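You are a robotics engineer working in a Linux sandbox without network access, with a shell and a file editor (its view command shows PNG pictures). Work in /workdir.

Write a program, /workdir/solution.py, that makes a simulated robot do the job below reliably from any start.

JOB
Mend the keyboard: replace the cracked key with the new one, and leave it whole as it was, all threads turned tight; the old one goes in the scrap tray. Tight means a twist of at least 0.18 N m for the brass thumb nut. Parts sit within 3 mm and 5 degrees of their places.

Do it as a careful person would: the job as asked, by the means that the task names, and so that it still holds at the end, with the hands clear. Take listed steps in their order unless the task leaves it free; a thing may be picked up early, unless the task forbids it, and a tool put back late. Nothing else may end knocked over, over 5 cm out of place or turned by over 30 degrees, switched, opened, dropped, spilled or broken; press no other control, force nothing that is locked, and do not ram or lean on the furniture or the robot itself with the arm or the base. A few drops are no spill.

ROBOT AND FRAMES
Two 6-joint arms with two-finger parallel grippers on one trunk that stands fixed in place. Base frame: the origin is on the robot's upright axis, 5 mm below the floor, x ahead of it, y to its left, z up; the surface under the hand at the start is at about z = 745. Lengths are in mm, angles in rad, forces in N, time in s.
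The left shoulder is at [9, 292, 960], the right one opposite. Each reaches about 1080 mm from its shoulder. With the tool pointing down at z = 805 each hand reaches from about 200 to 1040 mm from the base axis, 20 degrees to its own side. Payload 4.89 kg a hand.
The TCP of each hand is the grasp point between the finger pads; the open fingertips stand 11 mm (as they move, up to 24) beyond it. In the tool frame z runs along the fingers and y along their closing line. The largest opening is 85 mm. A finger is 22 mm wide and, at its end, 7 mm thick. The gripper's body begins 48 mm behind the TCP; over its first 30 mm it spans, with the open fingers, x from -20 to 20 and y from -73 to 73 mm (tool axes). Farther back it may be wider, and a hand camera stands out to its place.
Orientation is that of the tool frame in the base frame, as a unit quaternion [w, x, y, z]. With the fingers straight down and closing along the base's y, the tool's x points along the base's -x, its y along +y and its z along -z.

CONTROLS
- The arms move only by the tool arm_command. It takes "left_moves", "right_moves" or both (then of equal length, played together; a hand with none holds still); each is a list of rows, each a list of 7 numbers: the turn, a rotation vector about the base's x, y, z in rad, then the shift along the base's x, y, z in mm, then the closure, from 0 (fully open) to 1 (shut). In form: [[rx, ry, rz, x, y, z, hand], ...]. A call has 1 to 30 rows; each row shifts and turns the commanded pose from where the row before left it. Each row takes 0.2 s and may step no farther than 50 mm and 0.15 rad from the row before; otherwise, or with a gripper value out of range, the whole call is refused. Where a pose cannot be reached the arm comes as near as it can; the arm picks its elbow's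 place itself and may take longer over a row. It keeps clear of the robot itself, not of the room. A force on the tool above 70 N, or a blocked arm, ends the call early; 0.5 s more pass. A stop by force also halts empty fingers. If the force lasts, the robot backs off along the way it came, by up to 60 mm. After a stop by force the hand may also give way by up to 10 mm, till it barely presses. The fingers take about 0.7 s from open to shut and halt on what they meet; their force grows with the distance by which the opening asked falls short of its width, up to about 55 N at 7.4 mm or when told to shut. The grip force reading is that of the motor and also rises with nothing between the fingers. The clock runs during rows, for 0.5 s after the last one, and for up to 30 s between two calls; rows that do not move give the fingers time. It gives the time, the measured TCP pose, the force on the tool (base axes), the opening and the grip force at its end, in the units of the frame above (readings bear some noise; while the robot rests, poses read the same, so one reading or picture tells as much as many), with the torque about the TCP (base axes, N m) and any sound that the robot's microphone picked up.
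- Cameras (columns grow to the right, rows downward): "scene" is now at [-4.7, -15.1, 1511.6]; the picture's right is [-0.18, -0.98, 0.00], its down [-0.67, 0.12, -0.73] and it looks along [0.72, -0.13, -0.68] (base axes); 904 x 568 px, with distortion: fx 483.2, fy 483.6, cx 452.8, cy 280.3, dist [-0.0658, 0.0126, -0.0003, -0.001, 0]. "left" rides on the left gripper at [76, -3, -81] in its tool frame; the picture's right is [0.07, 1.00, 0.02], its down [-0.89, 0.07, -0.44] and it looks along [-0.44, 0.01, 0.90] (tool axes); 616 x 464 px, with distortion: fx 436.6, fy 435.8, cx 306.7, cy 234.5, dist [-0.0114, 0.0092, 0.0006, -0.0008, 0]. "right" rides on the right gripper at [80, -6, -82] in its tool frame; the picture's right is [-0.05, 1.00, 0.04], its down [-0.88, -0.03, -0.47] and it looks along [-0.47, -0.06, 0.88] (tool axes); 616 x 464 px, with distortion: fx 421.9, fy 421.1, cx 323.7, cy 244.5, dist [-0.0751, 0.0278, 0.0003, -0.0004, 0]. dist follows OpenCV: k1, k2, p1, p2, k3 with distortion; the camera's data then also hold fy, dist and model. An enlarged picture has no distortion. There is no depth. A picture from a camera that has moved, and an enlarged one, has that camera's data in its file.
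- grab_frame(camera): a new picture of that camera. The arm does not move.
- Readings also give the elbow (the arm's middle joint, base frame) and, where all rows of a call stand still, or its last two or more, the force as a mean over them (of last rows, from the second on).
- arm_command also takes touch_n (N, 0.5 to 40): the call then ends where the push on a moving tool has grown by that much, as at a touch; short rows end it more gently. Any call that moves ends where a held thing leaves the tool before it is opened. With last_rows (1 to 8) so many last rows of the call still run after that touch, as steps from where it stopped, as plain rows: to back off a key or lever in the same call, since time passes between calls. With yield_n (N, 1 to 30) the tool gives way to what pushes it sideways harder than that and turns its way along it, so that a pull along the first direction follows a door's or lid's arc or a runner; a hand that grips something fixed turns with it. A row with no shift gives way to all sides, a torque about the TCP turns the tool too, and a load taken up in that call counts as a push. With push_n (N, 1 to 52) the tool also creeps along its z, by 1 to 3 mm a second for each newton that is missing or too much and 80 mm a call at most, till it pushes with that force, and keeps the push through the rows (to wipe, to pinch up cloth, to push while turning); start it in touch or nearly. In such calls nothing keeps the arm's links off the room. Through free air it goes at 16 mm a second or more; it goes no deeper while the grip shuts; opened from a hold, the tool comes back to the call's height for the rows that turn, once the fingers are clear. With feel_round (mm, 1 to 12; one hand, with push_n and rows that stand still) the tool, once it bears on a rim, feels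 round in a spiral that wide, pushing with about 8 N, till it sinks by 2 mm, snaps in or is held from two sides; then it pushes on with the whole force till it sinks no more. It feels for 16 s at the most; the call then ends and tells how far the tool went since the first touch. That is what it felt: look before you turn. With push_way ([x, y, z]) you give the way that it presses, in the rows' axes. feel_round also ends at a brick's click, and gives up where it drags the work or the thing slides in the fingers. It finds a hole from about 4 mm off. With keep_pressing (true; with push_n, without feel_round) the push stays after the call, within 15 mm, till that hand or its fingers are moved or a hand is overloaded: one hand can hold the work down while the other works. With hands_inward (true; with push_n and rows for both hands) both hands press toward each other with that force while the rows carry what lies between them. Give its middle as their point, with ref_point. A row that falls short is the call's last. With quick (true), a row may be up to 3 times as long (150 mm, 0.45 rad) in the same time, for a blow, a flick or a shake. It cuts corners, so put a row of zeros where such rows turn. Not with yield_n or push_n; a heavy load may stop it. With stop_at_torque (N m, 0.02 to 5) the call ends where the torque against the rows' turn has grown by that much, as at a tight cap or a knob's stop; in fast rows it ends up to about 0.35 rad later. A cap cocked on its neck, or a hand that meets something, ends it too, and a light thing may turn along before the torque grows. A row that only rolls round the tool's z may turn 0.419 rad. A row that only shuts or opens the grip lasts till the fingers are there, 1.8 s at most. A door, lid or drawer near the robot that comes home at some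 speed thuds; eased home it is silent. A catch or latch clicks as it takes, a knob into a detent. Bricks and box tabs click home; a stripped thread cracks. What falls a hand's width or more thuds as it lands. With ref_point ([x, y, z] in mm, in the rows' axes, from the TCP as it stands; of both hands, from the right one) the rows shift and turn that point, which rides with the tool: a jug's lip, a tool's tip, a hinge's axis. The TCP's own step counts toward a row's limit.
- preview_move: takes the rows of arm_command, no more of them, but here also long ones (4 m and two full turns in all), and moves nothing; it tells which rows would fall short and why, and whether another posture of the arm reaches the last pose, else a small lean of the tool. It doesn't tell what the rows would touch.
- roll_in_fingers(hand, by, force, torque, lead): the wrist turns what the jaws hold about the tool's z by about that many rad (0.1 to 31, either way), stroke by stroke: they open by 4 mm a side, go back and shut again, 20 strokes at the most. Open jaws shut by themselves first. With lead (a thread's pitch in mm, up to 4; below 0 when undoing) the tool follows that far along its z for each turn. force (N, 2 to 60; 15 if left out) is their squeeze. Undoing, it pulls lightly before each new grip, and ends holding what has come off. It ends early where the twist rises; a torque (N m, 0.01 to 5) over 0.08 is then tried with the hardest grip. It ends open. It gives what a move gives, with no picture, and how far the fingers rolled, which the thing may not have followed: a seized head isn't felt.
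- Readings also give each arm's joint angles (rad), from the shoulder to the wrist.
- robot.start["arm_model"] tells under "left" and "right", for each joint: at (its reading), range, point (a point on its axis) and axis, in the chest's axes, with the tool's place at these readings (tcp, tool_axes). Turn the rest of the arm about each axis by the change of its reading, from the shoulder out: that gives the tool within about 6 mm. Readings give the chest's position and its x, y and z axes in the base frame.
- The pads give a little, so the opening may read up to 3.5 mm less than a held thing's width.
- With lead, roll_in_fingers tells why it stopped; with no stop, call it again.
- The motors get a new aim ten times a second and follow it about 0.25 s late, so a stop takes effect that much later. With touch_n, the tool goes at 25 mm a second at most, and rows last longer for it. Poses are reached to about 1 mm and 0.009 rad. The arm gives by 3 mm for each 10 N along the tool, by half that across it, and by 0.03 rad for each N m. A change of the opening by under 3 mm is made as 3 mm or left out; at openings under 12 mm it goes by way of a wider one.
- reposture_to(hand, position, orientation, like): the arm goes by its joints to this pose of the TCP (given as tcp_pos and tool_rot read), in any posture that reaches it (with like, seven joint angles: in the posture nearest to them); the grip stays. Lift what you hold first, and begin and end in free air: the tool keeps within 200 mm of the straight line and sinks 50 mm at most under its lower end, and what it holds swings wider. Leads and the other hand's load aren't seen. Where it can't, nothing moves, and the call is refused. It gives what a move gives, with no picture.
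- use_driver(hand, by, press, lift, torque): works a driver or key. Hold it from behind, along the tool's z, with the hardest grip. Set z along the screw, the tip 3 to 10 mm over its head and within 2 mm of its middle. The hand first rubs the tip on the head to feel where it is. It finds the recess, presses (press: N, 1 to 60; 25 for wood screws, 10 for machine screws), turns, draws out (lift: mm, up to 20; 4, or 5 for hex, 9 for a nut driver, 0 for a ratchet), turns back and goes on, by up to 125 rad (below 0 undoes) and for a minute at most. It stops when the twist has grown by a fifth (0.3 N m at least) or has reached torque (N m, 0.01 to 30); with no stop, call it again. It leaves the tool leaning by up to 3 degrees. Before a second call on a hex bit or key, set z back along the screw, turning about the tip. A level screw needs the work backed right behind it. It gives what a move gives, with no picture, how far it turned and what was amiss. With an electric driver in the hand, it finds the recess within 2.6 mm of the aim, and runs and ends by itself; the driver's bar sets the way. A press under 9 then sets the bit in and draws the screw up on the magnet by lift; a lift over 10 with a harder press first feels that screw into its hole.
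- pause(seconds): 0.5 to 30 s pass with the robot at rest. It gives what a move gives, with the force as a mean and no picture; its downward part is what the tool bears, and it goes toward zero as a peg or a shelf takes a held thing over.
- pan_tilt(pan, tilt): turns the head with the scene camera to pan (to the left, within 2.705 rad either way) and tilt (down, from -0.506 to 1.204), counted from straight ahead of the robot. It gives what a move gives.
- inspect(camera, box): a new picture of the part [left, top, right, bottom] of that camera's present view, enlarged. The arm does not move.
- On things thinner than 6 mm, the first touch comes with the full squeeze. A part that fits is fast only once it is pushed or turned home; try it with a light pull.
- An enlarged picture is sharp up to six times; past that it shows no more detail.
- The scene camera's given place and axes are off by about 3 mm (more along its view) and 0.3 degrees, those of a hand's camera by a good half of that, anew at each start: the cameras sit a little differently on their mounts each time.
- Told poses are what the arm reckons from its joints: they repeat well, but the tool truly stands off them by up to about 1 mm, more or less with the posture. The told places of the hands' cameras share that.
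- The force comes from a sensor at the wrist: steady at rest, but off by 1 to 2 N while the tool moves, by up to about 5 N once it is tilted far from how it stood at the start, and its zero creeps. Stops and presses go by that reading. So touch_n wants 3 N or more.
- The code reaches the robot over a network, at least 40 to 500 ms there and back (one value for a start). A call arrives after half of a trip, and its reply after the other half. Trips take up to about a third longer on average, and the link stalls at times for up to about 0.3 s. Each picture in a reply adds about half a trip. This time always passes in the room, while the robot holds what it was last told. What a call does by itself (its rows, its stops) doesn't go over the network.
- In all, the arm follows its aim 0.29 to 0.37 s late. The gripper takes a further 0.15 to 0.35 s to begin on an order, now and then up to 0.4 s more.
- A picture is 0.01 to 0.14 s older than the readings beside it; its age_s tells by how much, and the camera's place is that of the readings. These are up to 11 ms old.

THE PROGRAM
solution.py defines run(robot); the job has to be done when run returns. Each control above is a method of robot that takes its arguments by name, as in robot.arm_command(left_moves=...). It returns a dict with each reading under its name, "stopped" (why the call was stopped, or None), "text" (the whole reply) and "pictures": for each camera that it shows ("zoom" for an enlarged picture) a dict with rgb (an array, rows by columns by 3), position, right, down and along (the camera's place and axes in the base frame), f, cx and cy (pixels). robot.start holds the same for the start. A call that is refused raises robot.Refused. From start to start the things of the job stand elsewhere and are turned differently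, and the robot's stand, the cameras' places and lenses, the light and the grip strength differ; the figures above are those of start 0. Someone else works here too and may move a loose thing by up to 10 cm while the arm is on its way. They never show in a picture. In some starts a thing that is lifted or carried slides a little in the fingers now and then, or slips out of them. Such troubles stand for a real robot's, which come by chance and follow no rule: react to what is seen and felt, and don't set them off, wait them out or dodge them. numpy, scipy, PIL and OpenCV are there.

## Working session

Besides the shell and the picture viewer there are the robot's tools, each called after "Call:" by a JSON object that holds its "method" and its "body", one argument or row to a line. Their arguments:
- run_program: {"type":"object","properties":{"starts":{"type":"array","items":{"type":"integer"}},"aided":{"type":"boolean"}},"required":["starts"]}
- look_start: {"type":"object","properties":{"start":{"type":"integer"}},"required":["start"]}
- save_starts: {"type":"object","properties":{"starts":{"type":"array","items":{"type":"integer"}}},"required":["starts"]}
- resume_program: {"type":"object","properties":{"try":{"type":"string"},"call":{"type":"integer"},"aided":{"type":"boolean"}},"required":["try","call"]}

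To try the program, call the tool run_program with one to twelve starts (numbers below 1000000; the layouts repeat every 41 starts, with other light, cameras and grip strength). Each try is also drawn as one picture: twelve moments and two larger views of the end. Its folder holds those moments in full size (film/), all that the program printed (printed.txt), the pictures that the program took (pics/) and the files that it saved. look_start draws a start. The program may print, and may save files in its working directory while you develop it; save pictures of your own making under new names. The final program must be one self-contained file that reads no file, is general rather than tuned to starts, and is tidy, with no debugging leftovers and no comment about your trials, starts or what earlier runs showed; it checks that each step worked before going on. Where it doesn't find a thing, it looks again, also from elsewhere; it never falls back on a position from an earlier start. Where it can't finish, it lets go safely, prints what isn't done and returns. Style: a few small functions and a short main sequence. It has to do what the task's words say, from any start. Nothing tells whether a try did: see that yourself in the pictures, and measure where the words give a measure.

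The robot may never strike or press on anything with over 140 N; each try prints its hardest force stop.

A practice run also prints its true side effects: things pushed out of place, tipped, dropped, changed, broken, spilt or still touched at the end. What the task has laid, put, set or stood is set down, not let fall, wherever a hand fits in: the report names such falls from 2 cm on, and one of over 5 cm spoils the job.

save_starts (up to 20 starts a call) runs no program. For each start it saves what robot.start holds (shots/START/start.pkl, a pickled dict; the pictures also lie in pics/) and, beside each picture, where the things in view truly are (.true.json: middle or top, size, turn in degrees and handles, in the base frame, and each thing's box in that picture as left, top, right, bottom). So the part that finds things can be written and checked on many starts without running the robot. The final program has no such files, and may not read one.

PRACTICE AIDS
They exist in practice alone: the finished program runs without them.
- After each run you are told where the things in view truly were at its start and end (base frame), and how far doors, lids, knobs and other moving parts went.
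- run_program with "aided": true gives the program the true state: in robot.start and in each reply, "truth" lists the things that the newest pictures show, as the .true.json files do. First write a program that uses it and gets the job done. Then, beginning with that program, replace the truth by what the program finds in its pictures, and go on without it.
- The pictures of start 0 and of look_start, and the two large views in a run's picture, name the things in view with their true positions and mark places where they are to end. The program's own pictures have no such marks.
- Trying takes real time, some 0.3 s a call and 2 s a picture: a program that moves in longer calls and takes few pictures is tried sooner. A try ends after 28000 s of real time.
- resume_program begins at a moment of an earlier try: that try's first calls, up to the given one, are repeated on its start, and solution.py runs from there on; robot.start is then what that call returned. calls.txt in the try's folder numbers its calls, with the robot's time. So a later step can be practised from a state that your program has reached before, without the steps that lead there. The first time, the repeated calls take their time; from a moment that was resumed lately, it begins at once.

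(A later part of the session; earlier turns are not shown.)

```bash
cd /workdir && ls && cat build.sh && wc -l src/* dev/* && cat src/00_head* src/10_shapes* src/20_see*
```

```text
build.sh
dev
pics
runs
shots
solution.py
src
start0
#!/bin/bash
cd /workdir
if [ "$1" = final ]; then cat src/*.py | grep -v '#dev$' > solution.py; else cat src/*.py dev/spy.py $1 > solution.py; fi
python3 -c "import solution" && wc -l solution.py
   72 src/00_head.py
  132 src/10_shapes.py
   76 src/20_see.py
   87 src/25_fit.py
   38 src/26_search.py
  126 src/30_arm.py
  502 src/40_bench.py
   47 src/50_main.py
    3 dev/L.sh
    3 dev/R.sh
   72 dev/base.py
   30 dev/collect.py
   24 dev/dry.py
    9 dev/ed.py
   72 dev/lib.py
   18 dev/mont.py
   11 dev/pick.py
    9 dev/plan.py
   17 dev/q1.py
   12 dev/q2.py
   28 dev/respot.py
    8 dev/show.py
   47 dev/spy.py
    5 dev/trays.pkl
   46 dev/vis.py
 1494 total
"""Replace the cracked D key of the one-octave keyboard.

The name board, the thumb nuts and the stop rail come off and wait on the table, the
cracked key goes to the scrap tray, the new key onto its pins, and all goes back on.
Things are found by matching the edges of simple solid models to the pictures.
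Poses are 4 x 4 matrices in the base frame; lengths are in mm, angles in rad.
"""
from collections import namedtuple
from contextlib import suppress
from functools import cache
from itertools import product

import cv2
import numpy as np
from numpy.linalg import inv, norm
from scipy.ndimage import maximum_filter1d
from scipy.spatial.transform import Rotation

PI = np.pi
UP = np.array([0.0, 0.0, 1.0])


class Trouble(Exception):
    """A step did not work."""


# ---------------------------------------------------------------- poses

def shift(x=0.0, y=0.0, z=0.0):
    pose = np.eye(4)
    pose[:3, 3] = x, y, z
    return pose


def turn(x=0.0, y=0.0, z=0.0):
    pose = np.eye(4)
    pose[:3, :3] = cv2.Rodrigues(np.array([x, y, z], float))[0]
    return pose


def scaled(pose, scale):
    return shift(*(scale - 1) * place(pose)) @ pose


def place(pose):
    return pose[:3, 3]


def heading(pose):
    return np.arctan2(pose[1, 0], pose[0, 0])


def carry(pose, points):
    return np.asarray(points) @ pose[:3, :3].T + place(pose)


def step_between(a, b):
    """The turn and the shift, in base axes, that lead from pose a to pose b."""
    return np.r_[Rotation.from_matrix(b[:3, :3] @ a[:3, :3].T).as_rotvec(), place(b) - place(a)]


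def unit(vectors):
    return vectors / (norm(vectors, axis=-1, keepdims=True) + 1e-12)


def wrap(angle):
    return (angle + PI) % (2 * PI) - PI


DOWN = turn(y=PI)


# ---------------------------------------------------------------- shapes

BLACK, CASE, BROWN, GREY, WOOD, WHITE = -2.0, -1.5, -0.2, 0.0, 0.4, 1.5   # rough lightness


def box(x0, x1, y0, y1, z0, z1, tone):
    return np.array([[x0, y0], [x1, y0], [x1, y1], [x0, y1]], float), z0, z1, tone


def bar(x, half, y0, y1, z0, z1, tone):
    return box(x - half, x + half, y0, y1, z0, z1, tone)


def disc(x, y, radius, z0, z1, tone):
    angles = np.arange(20) * PI / 10
    return np.c_[x + radius * np.cos(angles), y + radius * np.sin(angles)], z0, z1, tone


def hole(x, y, radius, z=0):
    return disc(x, y, radius, z - 0.5, z + 0.02, BLACK)


class Shape:
    """A union of upright convex prisms (outline, foot, top, tone), turned by `roll`, with points along its edges."""

    def __init__(self, prisms, spacing=4, roll=np.eye(4)):
        self.prisms, self.roll, self.solids, rows = prisms, roll, [], []
        for outline, z0, z1, tone in prisms:
            foot, top = (carry(roll, np.insert(outline, 2, z, axis=1)) for z in (z0, z1))
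            sides, axis = np.roll(foot, -1, axis=0) - foot, roll[:3, 2]
            normals = np.vstack([unit(np.cross(sides, axis)), axis, -axis])
            self.solids.append((normals, (np.vstack([foot, top]) @ normals.T).max(0), tone))
            for corner, side in zip([*foot, *top, *foot], [*sides, *sides, *top - foot]):
                count = 0 if norm(side[:2]) < 0.6 else 1 if norm(side) < 4 else int(np.ceil(8 * norm(side) ** 0.5 / spacing))
                rows += [[*corner + side * (k + 1) / (count + 1), *unit(side)] for k in range(count)]
        self.points, self.tangents = np.hsplit(np.array(rows), 2)
        self.corners = np.array(list(product(*zip(self.points.min(0), self.points.max(0)))))

    def cast(self, eye, points, up=UP):
        """For rays from the eye through the points: the first hit (1 at the point) and its lightness."""
        rays = points - eye
        depth, light = np.full(len(rays), np.inf), np.full(len(rays), np.nan)
        for normals, offsets, tone in self.solids:
            slope = normals @ rays.T + 1e-9
            crossing = (offsets - normals @ eye)[:, None] / slope
            entries = np.where(slope < 0, crossing, 0)
            entry = entries.max(0)
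            hit = (entry < np.where(slope > 0, crossing, np.inf).min(0)) & (entry < depth)
            depth[hit] = entry[hit]
            light[hit] = tone + 0.3 * ((normals @ up)[entries.argmax(0)[hit]] - 1)
        return depth, light

    def touches(self, points, margin):
        near = points[np.all((points > self.corners[0] - margin) & (points < self.corners[-1] + margin), axis=1)]
        return len(near) and any(np.all(near @ normals.T < offsets + margin, axis=1).any() for normals, offsets, _ in self.solids)


def moved(shape, pose):
    return [(carry(pose, np.c_[outline, 0 * outline[:, 0]])[:, :2], z0 + pose[2, 3], z1 + pose[2, 3], tone)
            for outline, z0, z1, tone in shape.prisms]


def rolled(shape, before, after, **angle):
    """The shape turned over about a point that lies so far below its top, before and after."""
    return Shape(shape.prisms, roll=shift(z=-after) @ turn(**angle) @ shift(z=before))


def fingertip(width):
    """How far the fingertips stand beyond the TCP at this opening."""
    return np.sqrt(57 ** 2 - (width / 2 - 5) ** 2) - 32.6


@cache
def fingers(width):
    tip, half = fingertip(width), width / 2
    links = [(12, half - 0.5, half + 8, 0, 40), (14, half, half + 20, 33, 46), (20, half - 2, half + 33, 45, 68),
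             (20, 0, half / 2 + 48, 68, 90), (38, 0, 68, 90, 130)]
    return Shape([box(-x, x, *sorted([side * y0, side * y1]), tip - back, tip - front, BLACK)
                  for (x, y0, y1, front, back), side in product(links, (-1, 1))], spacing=12)


# Points that fill the room taken by the wrist and the hand's camera, in the tool's frame.
WRIST = np.array(list(product(np.linspace(-65, 100, 12), np.linspace(-40, 40, 6), np.linspace(-200, -80, 7))))

# Parts at their nominal size: x runs along the part, the origin is on its top.
KEY = Shape([box(-112, 140.2, -6.4, 6.4, -30, -12, WOOD), box(-112, -34, -6.4, 6.4, -13.5, -11.9, WHITE),
             box(-159.8, -112, -11.1, 11.1, -30, -12, WOOD), box(-159.8, -112, -11.1, 11.1, -13.5, -11.9, WHITE),
             box(-13.8, 13.8, -6.4, 6.4, -12, 0, BROWN), hole(0, 0, 2.8)])
RAIL = Shape([box(-112.5, 112.5, -12, 12, -12, 0, BROWN), hole(-99.6, 0, 3.7), hole(99.6, 0, 3.7)])
BOARD = Shape([box(-106.5, 106.5, -4, 4, -45, 0, BLACK)])
NUT = Shape([disc(0, 0, 12.2, -10, 0, BROWN), disc(0, 0, 7.3, -14, -10, GREY), hole(0, 0, 3.1), hole(0, 0, 3.1, -13.52)])
TRAY = Shape([box(-168, 168, -43, 43, -25, 0, GREY)])

# The ways a part can lie, upright first: its width between the fingers, how deep they go,
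# their holds (x and pitch), the turn after which it looks the same, and an allowance for faint edges.
Face = namedtuple("Face", "shape width depth holds period favour", defaults=[1])
MIDDLE = [(0, pitch) for pitch in np.linspace(-0.45, 0.45, 7)]
OFF_MIDDLE = [(x, 0) for x in (-80, -40, 40, 80)]
PAST_PINS = [(np.copysign(min(14.5, 22 - 40 * abs(pitch)), pitch + 0.01), pitch) for _, pitch in MIDDLE]
KEY_SIDES = [Face(rolled(KEY, 21, 6.4, x=angle), 18, 12, OFF_MIDDLE, 2 * PI) for angle in (-PI / 2, PI / 2)]
OLD_KEY_FACES = [Face(KEY, 12.8, 11, PAST_PINS, 2 * PI), *KEY_SIDES]
NEW_KEY_FACES = [Face(KEY, 12.8, 13, MIDDLE, 2 * PI), *KEY_SIDES]
BOARD_FACES = [Face(BOARD, 8, 26, MIDDLE, PI),
               *(Face(rolled(BOARD, 22.5, 4, x=angle), 45, 7, OFF_MIDDLE, PI) for angle in (-PI / 2, PI / 2))]
NUT_FACES = [Face(NUT, 24, 12, [(0, 0)], 0.01),
             Face(rolled(NUT, 5, 12, y=PI / 2), 24, 20, [(0, 0), (0, PI / 4)], 2 * PI),
             Face(rolled(NUT, 5, 5, y=PI), 24, 9, [(0, 0), (-5, PI / 4)], 0.01, favour=1.2)]
RAIL_FACES = [Face(RAIL, 24, 11, MIDDLE, PI)]
TRAY_FACES = [Face(TRAY, 0, 0, [], PI)]

# The keyboard's frame: x from C to B, y to the back, the origin in the middle of the stop rail.
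KEY_SEAT = shift(-46.9, -65.7, 0) @ turn(z=PI / 2)
RAIL_SEAT = shift(0, 0, 6)
BOARD_SEAT = shift(0, -93.5, 39)
NUT_SEATS = shift(-99.6, 0, 20), shift(99.6, 0, 20)
TABLE_LEVEL = -59.8
NATURALS = -75.05, -46.9, -18.85, -5.15, 21.6, 48.35, 75.05
SHARPS = -60.8, -32.7, 8.35, 35.05, 61.7
CHEEKS = Shape([bar(x, 15, -230, 81.3, -50, -6, CASE) for x in (-98.25, 98.25)]
               + [bar(x, 13.4, -105, -81.5, -6, 15, CASE) for x in (-99.1, 99.1)])
BODY = Shape(CHEEKS.prisms
             + [disc(x, 0, 3, -6, 19.5, GREY) for x in (-99.6, 99.6)]
             + [bar(23.45 * k, 11.1, -225.5, -177.5, -30, -12, WHITE) for k in range(-3, 4)]
             + [bar(x, 6.3, -177.5, -99.5, -30, -12, WHITE) for x in NATURALS]
             + [bar(0, 83, -225, 74, -50, -15, CASE), bar(0, 81.4, -99.5, 74.5, -30, -12, WOOD)]
             + [bar(x, 4.7, -174, -101.8, -15, 0, BLACK) for x in SHARPS]
             + [bar(x, 6.3, -79.5, -51.9, -12, 0, BROWN) for x in NATURALS]
             + [hole(x, -65.7, 2.8) for x in NATURALS], spacing=6)
KEYBOARD = Shape(BODY.prisms + moved(RAIL, RAIL_SEAT) + moved(BOARD, BOARD_SEAT)
                 + [moved(NUT, seat)[0] for seat in NUT_SEATS], spacing=6)


# ---------------------------------------------------------------- seeing

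def camera_pose(picture):
    pose = shift(*picture["position"])
    pose[:3, :3] = np.transpose([picture["right"], picture["down"], picture["along"]])
    return pose


def project(picture, eye, points):
    local = carry(inv(eye), points)
    return local[..., :2] / np.maximum(local[..., 2:], 1) * picture["f"] + [picture["cx"], picture["cy"]]


def sample(image, pixels):
    return cv2.remap(image, pixels.astype(np.float32), None, cv2.INTER_LINEAR, borderMode=cv2.BORDER_REPLICATE)


class View:
    """An undistorted picture in log colour, with the poses of its camera and of the hand that bore it."""

    def __init__(self, picture, eye, tool=None, width=0):
        self.picture, self.eye, self.tool, self.width = picture, eye, tool, width
        self.image = np.log(cv2.GaussianBlur(picture["rgb"].astype(np.float32), (0, 0), 0.8) + 30)

    def pixels(self, points):
        return project(self.picture, self.eye, points)

    def shows(self, points):
        """Which of the points lie in the picture and are not behind the fingers."""
        pixels = self.pixels(points)
        seen = np.all((pixels > 3) & (pixels < np.array(self.image.shape[1::-1]) - 4), axis=1)
        if self.tool is not None:
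            back = inv(self.tool)
            seen &= fingers(round(self.width)).cast(place(back @ self.eye), carry(back, points))[0] > 1
        return seen


def has_ivory(views, pose, scale):
    """Whether the front of the key at the pose is white against its wooden tail; the cracked key's isn't."""
    def blueness(x0, x1):
        points = carry(pose, scale * np.linspace([x0, 0, -12], [x1, 0, -12], 20))
        colours = np.vstack([sample(view.image, view.pixels(points)[None])[0, view.shows(points)] for view in views])
        return np.median(colours[:, 2] - colours[:, 0]) if len(colours) else np.nan

    return blueness(-155, -40) - blueness(20, 135) > 0.18


def reads_along(views, pose, scale):
    """Whether "ONE OCTAVE" on the flat name board runs along the pose's x: then its widest gap comes early."""
    strip = carry(pose, scale * np.dstack(np.meshgrid(np.arange(-50, 51), np.arange(-10, 11), 0)))
    ink = np.median([np.ptp(sample(view.image, view.pixels(strip))[..., 0], axis=0) for view in views], axis=0)
    letters = np.flatnonzero(ink >= np.mean(np.percentile(ink, [5, 75])))
    return letters[np.diff(letters).argmax()] < letters.mean()


class Camera:
    """The scene camera or a hand's; `error` is what its told pose is off by."""

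    def __init__(self, robot, name, arm=None):
        self.robot, self.name, self.arm = robot, name, arm
        self.lens = robot.grab_frame(camera=name)["pictures"][name]
        self.error = np.eye(4)

    def look(self, points=None, arm=None):
        """A picture of the whole view, or one enlarged around the points, in which the arm may be."""
        size, arm = np.array(self.lens["rgb"].shape[1::-1]), self.arm or arm
        low, high = 0 * size, size
        if points is not None:
            pixels = np.clip(project(self.lens, camera_pose(self.lens), points), 0, size)
            half = size / 2 * np.clip(max((np.ptp(pixels, axis=0) + 30) / size), 0.2, 1)
            middle = np.clip((pixels.min(0) + pixels.max(0)) / 2, half, size - half)
            low, high = middle - half, middle + half
        picture = self.robot.inspect(camera=self.name, box=[round(x) for x in (*low, *high)])["pictures"]["zoom"]
        return View(picture, camera_pose(picture) @ self.error, arm and arm.tool, arm and arm.width)
```

```bash
cd /workdir && cat src/25_fit* src/26_search*
```

```text
WIDE, FINE = (10, 8, 6, 4, 3), (6, 4, 2.5, 1.5, 1, 1)   # how far to look for edges, round by round


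def edges(view, shape, pose, scale, framed=True):
    """The shape's edge points that the view shows: indices, base points, sideways steps and signs of contrast."""
    eye = carry(inv(pose), place(view.eye)) / scale
    rays = shape.points - eye
    length = norm(rays, axis=1)
    aside = unit(np.cross(rays, shape.tangents)) * length[:, None] / view.picture["f"]
    probes = np.vstack([shape.points + k * aside for k in (0, -1, 1)])
    (depth, _, _), (_, before, after) = (x.reshape(3, -1) for x in shape.cast(eye, probes, pose[2, :3]))
    contrast = np.nan_to_num(after) - np.nan_to_num(before)
    points = carry(pose, scale * shape.points)
    seen = (depth > 1 - 0.6 / length) & ((abs(contrast) > 0.1) | (np.isnan(before) != np.isnan(after)))
    index = np.flatnonzero(seen & view.shows(points) if framed else seen)
    signs = np.sign(contrast) * (abs(contrast) > 0.95)
    return index, points[index], scale * aside[index] @ pose[:3, :3].T, signs[index]


def match(view, shape, pose, scale, reach):
    """The picture's edges within reach (mm) of the shape's: indices, pixels, normals, mm a pixel and strengths."""
    index, points, aside, signs = edges(view, shape, pose, scale)
    if not len(index):
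        return index, np.zeros((0, 2)), np.zeros((0, 2)), np.zeros(0), np.zeros(0)
    pixels = view.pixels(points)
    along = unit(view.pixels(points + shape.tangents[index] @ pose[:3, :3].T) - pixels)
    normals = along[:, ::-1] * [-1, 1]
    normals *= np.sign(((view.pixels(points + aside) - pixels) * normals).sum(1))[:, None]
    grain = carry(inv(view.eye), points)[:, 2] / view.picture["f"]
    span = np.maximum(reach / grain, 2.0)
    steps = np.arange(-int(2 * span.max()) - 2, int(2 * span.max()) + 3) / 2
    line = pixels[:, None] + steps[:, None] * normals[:, None]
    profiles = np.array([sample(view.image, line + k * along[:, None]) for k in (-1, 0, 1)])
    slope, skew = np.mean(profiles[:, :, 2:] - profiles[:, :, :-2], axis=0), (profiles[2] - profiles[0])[:, 1:-1]
    strength = norm(slope, axis=2) * (slope.sum(2) * signs[:, None] >= 0)
    peak = (strength[:, 1:-1] >= strength[:, :-2]) & (strength[:, 1:-1] > strength[:, 2:])
    peak &= (strength > norm(skew, axis=2))[:, 1:-1]
    merit = peak * np.sqrt(strength[:, 1:-1]) * np.maximum(1 - (steps[2:-2] / span[:, None]) ** 2, 0)
    best, rows = merit.argmax(1), np.arange(len(index))
    a, b, c = (strength[rows, best + k] for k in range(3))
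    offset = steps[best + 2] + np.clip((c - a) / (4 * np.maximum(2 * b - a - c, 1e-6)), -0.25, 0.25)
    return index, pixels + offset[:, None] * normals, normals, grain, (merit.max(1) > 0) * b ** 2 / (b ** 2 + 0.04 ** 2)


def nudge(values):
    return shift(*values[:3]) @ turn(*values[3:6])


def fit(views, shape, pose, scale, freedom, reaches=FINE):
    """Refine a pose. `freedom` gives the expected size of each unknown: shift and turn in the shape's
    axes, then optionally its scale and the shift and turn of the camera (which corrects the views).
    Returns the pose, the scale and the share of the edges that agree with the pictures:
    of those along the shape or of those across it, whichever is less."""
    freedom = np.r_[freedom, np.zeros(13 - len(freedom))]
    basis, total = np.diag(freedom)[freedom > 0], 0

    def misses(change):
        points = carry(pose @ nudge(change), scale * (1 + change[6]) * shape.points)
        return np.concatenate([((project(view.picture, view.eye @ nudge(change[7:]), points[index]) - pixels) * normals).sum(1)
                               for view, (index, pixels, normals, _, _) in zip(views, found)])

    for reach in reaches:
        found = [match(view, shape, pose, scale, reach) for view in views]
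        grain, trust = (np.concatenate([x[k] for x in found]) for k in (3, 4))
        if len(trust) < 8:
            return pose, scale, 0.0
        start = left = misses(np.zeros(13))
        slopes = np.transpose([(misses(0.01 * row) - start) / 0.01 for row in basis])
        for slack in (1.0, 0.5, 0.25, 0.25):
            width = np.maximum(slack * reach / grain, 0.5)
            weighted = slopes.T * trust / (1 + (left / width) ** 2) ** 2
            step = -np.linalg.solve(weighted @ slopes + np.eye(len(basis)), weighted @ start + total)
            left = start + slopes @ step
        change, total = step @ basis, total + step
        pose, scale = pose @ nudge(change), scale * (1 + change[6])
        for view in views:
            view.eye = view.eye @ nudge(change[7:])
    agreement = trust * np.exp(-(left / np.maximum(0.7 / grain, 1.0)) ** 2)
    along = shape.tangents[np.concatenate([x[0] for x in found]), 0] ** 2
    return pose, scale, min(agreement @ share / (share.sum() + 1) for share in (along, 1 - along))


def best_fit(views, shape, guesses, freedom, reaches=FINE):
    fits = [fit(views, shape, pose, scale, freedom, reaches) for pose, scale in guesses]
    return max(fits, key=lambda found: found[2], default=(np.eye(4), 1, 0))


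def edge_maps(view, grid):
    """How clearly the picture grows lighter at the grid's points: in 16 directions, then in these or their opposites."""
    fine = cv2.resize(view.pixels(grid), None, fx=2, fy=2)
    image = cv2.GaussianBlur(sample(view.image, fine), (0, 0), 0.8)
    dy, dx = np.gradient(image, axis=(0, 1))
    slopes = [dx * np.cos(k * PI / 8) + dy * np.sin(k * PI / 8) for k in range(8)]
    sizes = [norm(slope, axis=2) for slope in slopes]
    clear = [np.maximum(sizes[k] - 1.5 * sizes[k - 4], 0) / (sizes[k] + 0.03) for k in range(8)]
    maps = [cv2.dilate(np.float32(clear[k] * (sign * slopes[k].sum(2) > 0)), np.ones((3, 3)))
            for sign, k in product((1, -1), range(8))]
    maps = [cv2.resize(one, grid.shape[1::-1], interpolation=cv2.INTER_AREA) for one in maps]
    return np.array(maps + [np.maximum(maps[k], maps[k - 8]) for k in range(16)])


def search(views, shape, centre, radius, scales, grain, count=5):
    """The likeliest level poses and scales of the shape within the radius of the centre, at its height."""
    above = View(dict(views[0].picture, rgb=np.zeros((1, 1, 3)), f=3000), shift(z=2000) @ DOWN)
    _, points, aside, signs = edges(above, shape, np.eye(4), 1, framed=False)
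    chosen = np.flatnonzero(points[:, 2] > -13)
    points, aside, signs = (x[chosen[::1 + len(chosen) // 150]] for x in (points, aside, signs))
    extent = norm(points[:, :2], axis=1).max() * max(scales)
    half, margin = int(radius / grain), int(extent / grain) + 1
    axis = grain * np.arange(-half - margin, half + margin + 1)
    levels = 6 * np.round(points[:, 2] / 6)
    maps = {z: sum(edge_maps(view, np.dstack(np.meshgrid(axis, axis, z)) + centre) for view in views) for z in set(levels)}
    best, found = np.zeros((2 * half + 1,) * 2, np.float32), np.zeros((2 * half + 1,) * 2 + (2,))
    for yaw, scale in product(np.arange(0, 2 * PI, min(2.5 * grain / extent, 0.2)), scales):
        cells = np.round(carry(turn(z=yaw), scale * points)[:, :2] / grain).astype(int) + margin
        ways = np.round((np.arctan2(aside[:, 1], aside[:, 0]) + yaw) * 8 / PI + 8 * (signs < 0)).astype(int) % 16
        score = sum(maps[z][way][y:y + 2 * half + 1, x:x + 2 * half + 1]
                    for z, way, (x, y) in zip(levels, ways + 16 * (signs == 0), cells))
        found[score > best] = yaw, scale
        best = np.maximum(best, score)
    peaks = np.argwhere(best == cv2.dilate(best, np.ones((5, 5))))
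    return [(shift(*centre) @ shift(axis[x + margin], axis[y + margin]) @ turn(z=found[y, x, 0]), found[y, x, 1])
            for y, x in sorted(peaks, key=lambda peak: -best[tuple(peak)])[:count]]
```

```bash
cd /workdir && cat src/30_arm* src/50_main*
```

```text
# ---------------------------------------------------------------- arms

def lean_and_yaw(tool):
    """A tool's orientation as a lean away from straight down and a yaw about its own axis."""
    axis = np.cross(tool[:3, 2], UP)
    lean = unit(axis) * np.arccos(np.clip(-tool[2, 2], -1, 1))
    return lean, heading(turn(*-lean) @ tool @ DOWN)


def tool_at(point, yaw, lean=(0, 0, 0)):
    return shift(*point) @ turn(*lean) @ turn(z=yaw) @ DOWN


class Arm:
    """One arm with its gripper and its camera."""

    def __init__(self, robot, side):
        self.robot, self.side = robot, side
        self.base = np.add(robot.start["chest position"], robot.start["arm_model"][side]["point"][0])
        self.rest = tool_at(self.base + [370, 50 * np.sign(self.base[1]), 240], 0)
        self.read(robot.start)
        self.closure, self.load = 0.0, None
        self.camera = Camera(robot, side, self)

    def read(self, reply):
        w, x, y, z = reply[self.side + "_tool_rot"]
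        self.tool = shift(*reply[self.side + "_tcp_pos"])
        self.tool[:3, :3] = Rotation.from_quat([x, y, z, w]).as_matrix()
        self.width = reply[self.side + "_gripper_width"]
        self.force = np.array(reply[self.side + "_ft_force"])  #dev
        return reply.get("stopped")

    def send(self, steps, **options):
        """Play the steps and come to rest; tell why they were stopped, if they were."""
        rows = [[*map(float, step), self.closure] for step in (*steps, *np.zeros((2, 6)))]
        for first in range(0, len(rows), 30):
            stopped = self.read(self.robot.arm_command(**{self.side + "_moves": rows[first:first + 30]}, **options))
            if self.load and ("left the tool" in str(stopped) or self.width < self.load.width - 5):
                part, self.load = self.load, None
                part.pose, part.known = self.tool @ part.hold, False
                raise Trouble(f"the {part.name} slipped out of the fingers")
            if stopped:
                return stopped
        return None

    def open(self, width):
        self.closure = float(np.clip(1 - width / 85, 0, 1))
        if abs(min(width, 85) - self.width) > 1:
            self.send([np.zeros(6)])

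    def bearing(self, tool):
        """The direction in which the arm points from its base to hold the tool so."""
        wrist = carry(tool, [0, 0, -242]) - self.base
        return np.arctan2(wrist[1], wrist[0]) + np.sign(self.base[1]) * np.arcsin(134 / max(norm(wrist[:2]), 134))

    def roll(self, tool):
        return wrap(lean_and_yaw(tool)[1] - self.bearing(tool))

    def links(self, tool):
        """Centres of 45 mm balls that cover the arm's underside; None if the pose is out of reach."""
        ahead = turn(z=self.bearing(tool))[:3, 0]
        inward = np.cross(ahead, UP) * np.sign(self.base[1])
        hand = carry(tool, [0, 0, -242])
        knee = hand - 100 * unit(np.cross(tool[:3, 2], np.cross(UP, ahead)))
        wrist = knee - 134 * inward
        span = wrist - self.base
        if not 250 < norm(span) < 803 or abs(self.roll(tool)) > 2.75:
            return None
        along = (425 ** 2 - 392 ** 2 + span @ span) / (2 * norm(span))
        raised = np.cross(unit(span), np.cross(UP, ahead))
        elbow = self.base + along * unit(span) + np.sqrt(425 ** 2 - along ** 2) * raised - 15 * UP
        bones = [(self.base + 138 * inward - 15 * UP, elbow + 138 * inward), (elbow, wrist),
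                 (wrist, knee), (knee, hand), (hand, carry(tool, [0, 0, -20])), (hand, carry(tool, [75, 0, -95]))]
        return np.vstack([np.linspace(a, b, 9) for a, b in bones])

    def path(self, a, b, stride=40):
        """Poses from a to b on a straight line, turning the way round that the wrist allows."""
        leans = lean_and_yaw(a)[0], lean_and_yaw(b)[0]
        yaws = self.bearing(a) + self.roll(a), self.bearing(b) + self.roll(b)
        angle = abs(yaws[1] - yaws[0]) + norm(leans[1] - leans[0])
        count = 2 + int(max(norm(place(b) - place(a)) / stride, angle / 0.14))
        return [tool_at(*state) for state in
                zip(np.linspace(place(a), place(b), count), np.linspace(*yaws, count), np.linspace(*leans, count))]

    def follow(self, poses, **options):
        return self.send(map(step_between, poses, poses[1:]), **options)

    def move(self, goal, stride=40, **options):
        return self.follow(self.path(self.tool, goal, stride), **options)

    def settle(self, goal):
        """Go to a nearby pose as exactly as the arm can."""
        for _ in range(3):
            if np.all(abs(step_between(self.tool, goal)) < [0.006] * 3 + [0.6] * 3):
                return
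            if self.move(goal, stride=15):
                break
        if norm(place(goal) - place(self.tool)) > 3:
            raise Trouble(f"the {self.side} arm did not get where it was sent")

    def lower(self, goal, gently, force=4):
        """Go down to the goal, the last stretch slowly, or till a touch. Returns the height left."""
        above = shift(z=min(gently, self.tool[2, 3] - goal[2, 3])) @ goal
        self.follow(self.path(self.tool, above, 5) + self.path(above, goal, 1.5)[1:], touch_n=force)
        log('lower', round(self.tool[2, 3] - goal[2, 3], 1), self.force, self.width)  #dev
        return self.tool[2, 3] - goal[2, 3]

    def wiggle(self, radius):
        """Press lightly and feel round in a spiral, so that a held part finds its pins."""
        phase = np.linspace(0, 1, 31)
        swing = np.minimum(phase / 0.85, (1 - phase) / 0.15)
        around = radius * swing * np.exp(6j * PI * phase)
        twist = 0.005 * radius * swing * np.sin(10 * PI * phase)
        self.send(np.diff(np.c_[0 * phase, 0 * phase, twist, around.real, around.imag, 0 * phase], axis=0),
                  push_n=3, push_way=[0, 0, -1])

    def twist(self, way, torque):
        """Turn a nut on (1) or off (-1) till something stops it; tell what."""
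        for _ in range(6):
            reply = self.robot.roll_in_fingers(hand=self.side, by=31 * way, force=15, torque=torque, lead=way)
            log('roll', reply['stopped'], reply[self.side + '_tcp_pos'], reply[self.side + '_gripper_width'], {k: v for k, v in reply.items() if 'roll' in k or 'sound' in k})  #dev
            if self.read(reply):
                return reply["stopped"]
        return "it turns without end"


# ---------------------------------------------------------------- the job

def persist(bench, step, *parts):
    """Work at a step till it is done; after a mishap, free the hands and look for its parts again."""
    reason = "it does not stay in its place"
    for _ in range(12):
        try:
            bench.let_go()
            for part in parts:
                bench.locate(part)
            if step(*parts):
                return
        except Trouble as trouble:
            log('!! TROUBLE', trouble)  #dev
            reason = trouble
    raise Trouble(reason)


def repair_steps(bench):
    """The steps of the repair in their order, each with its parts."""
    board = bench.add("name board", BOARD_FACES, seat=BOARD_SEAT, entry=22)
    nuts = [bench.add("thumb nut", NUT_FACES, seat=seat, entry=14) for seat in NUT_SEATS]
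    rail = bench.add("stop rail", RAIL_FACES, seat=RAIL_SEAT, entry=26)
    old = bench.add("cracked key", OLD_KEY_FACES, seat=KEY_SEAT)
    new = bench.add("new key", NEW_KEY_FACES, seat=KEY_SEAT, entry=26, spare=True)
    tray = bench.add("scrap tray", TRAY_FACES, spare=True)
    return [*((bench.take_off, part) for part in (board, *nuts, rail)),
            (bench.scrap, old, tray),
            *((bench.put_on, part) for part in (new, rail, *nuts, board))]


def run(robot):
    spy(robot)  #dev
    bench, steps = Bench(robot), []
    try:
        bench.find_keyboard()
        persist(bench, bench.calibrate)
        steps = repair_steps(bench)
        while steps:
            persist(bench, *steps[0])
            del steps[0]
        print("The keyboard is mended.")
    except (Trouble, robot.Refused) as trouble:
        left = [f"{step.__name__.replace('_', ' ')} the {part.name}" for step, part, *_ in steps]
        print(f"Stopped: {trouble}. Not done:", ", ".join(left) or "the whole repair")
    bench.withdraw()
    final()  #dev
```

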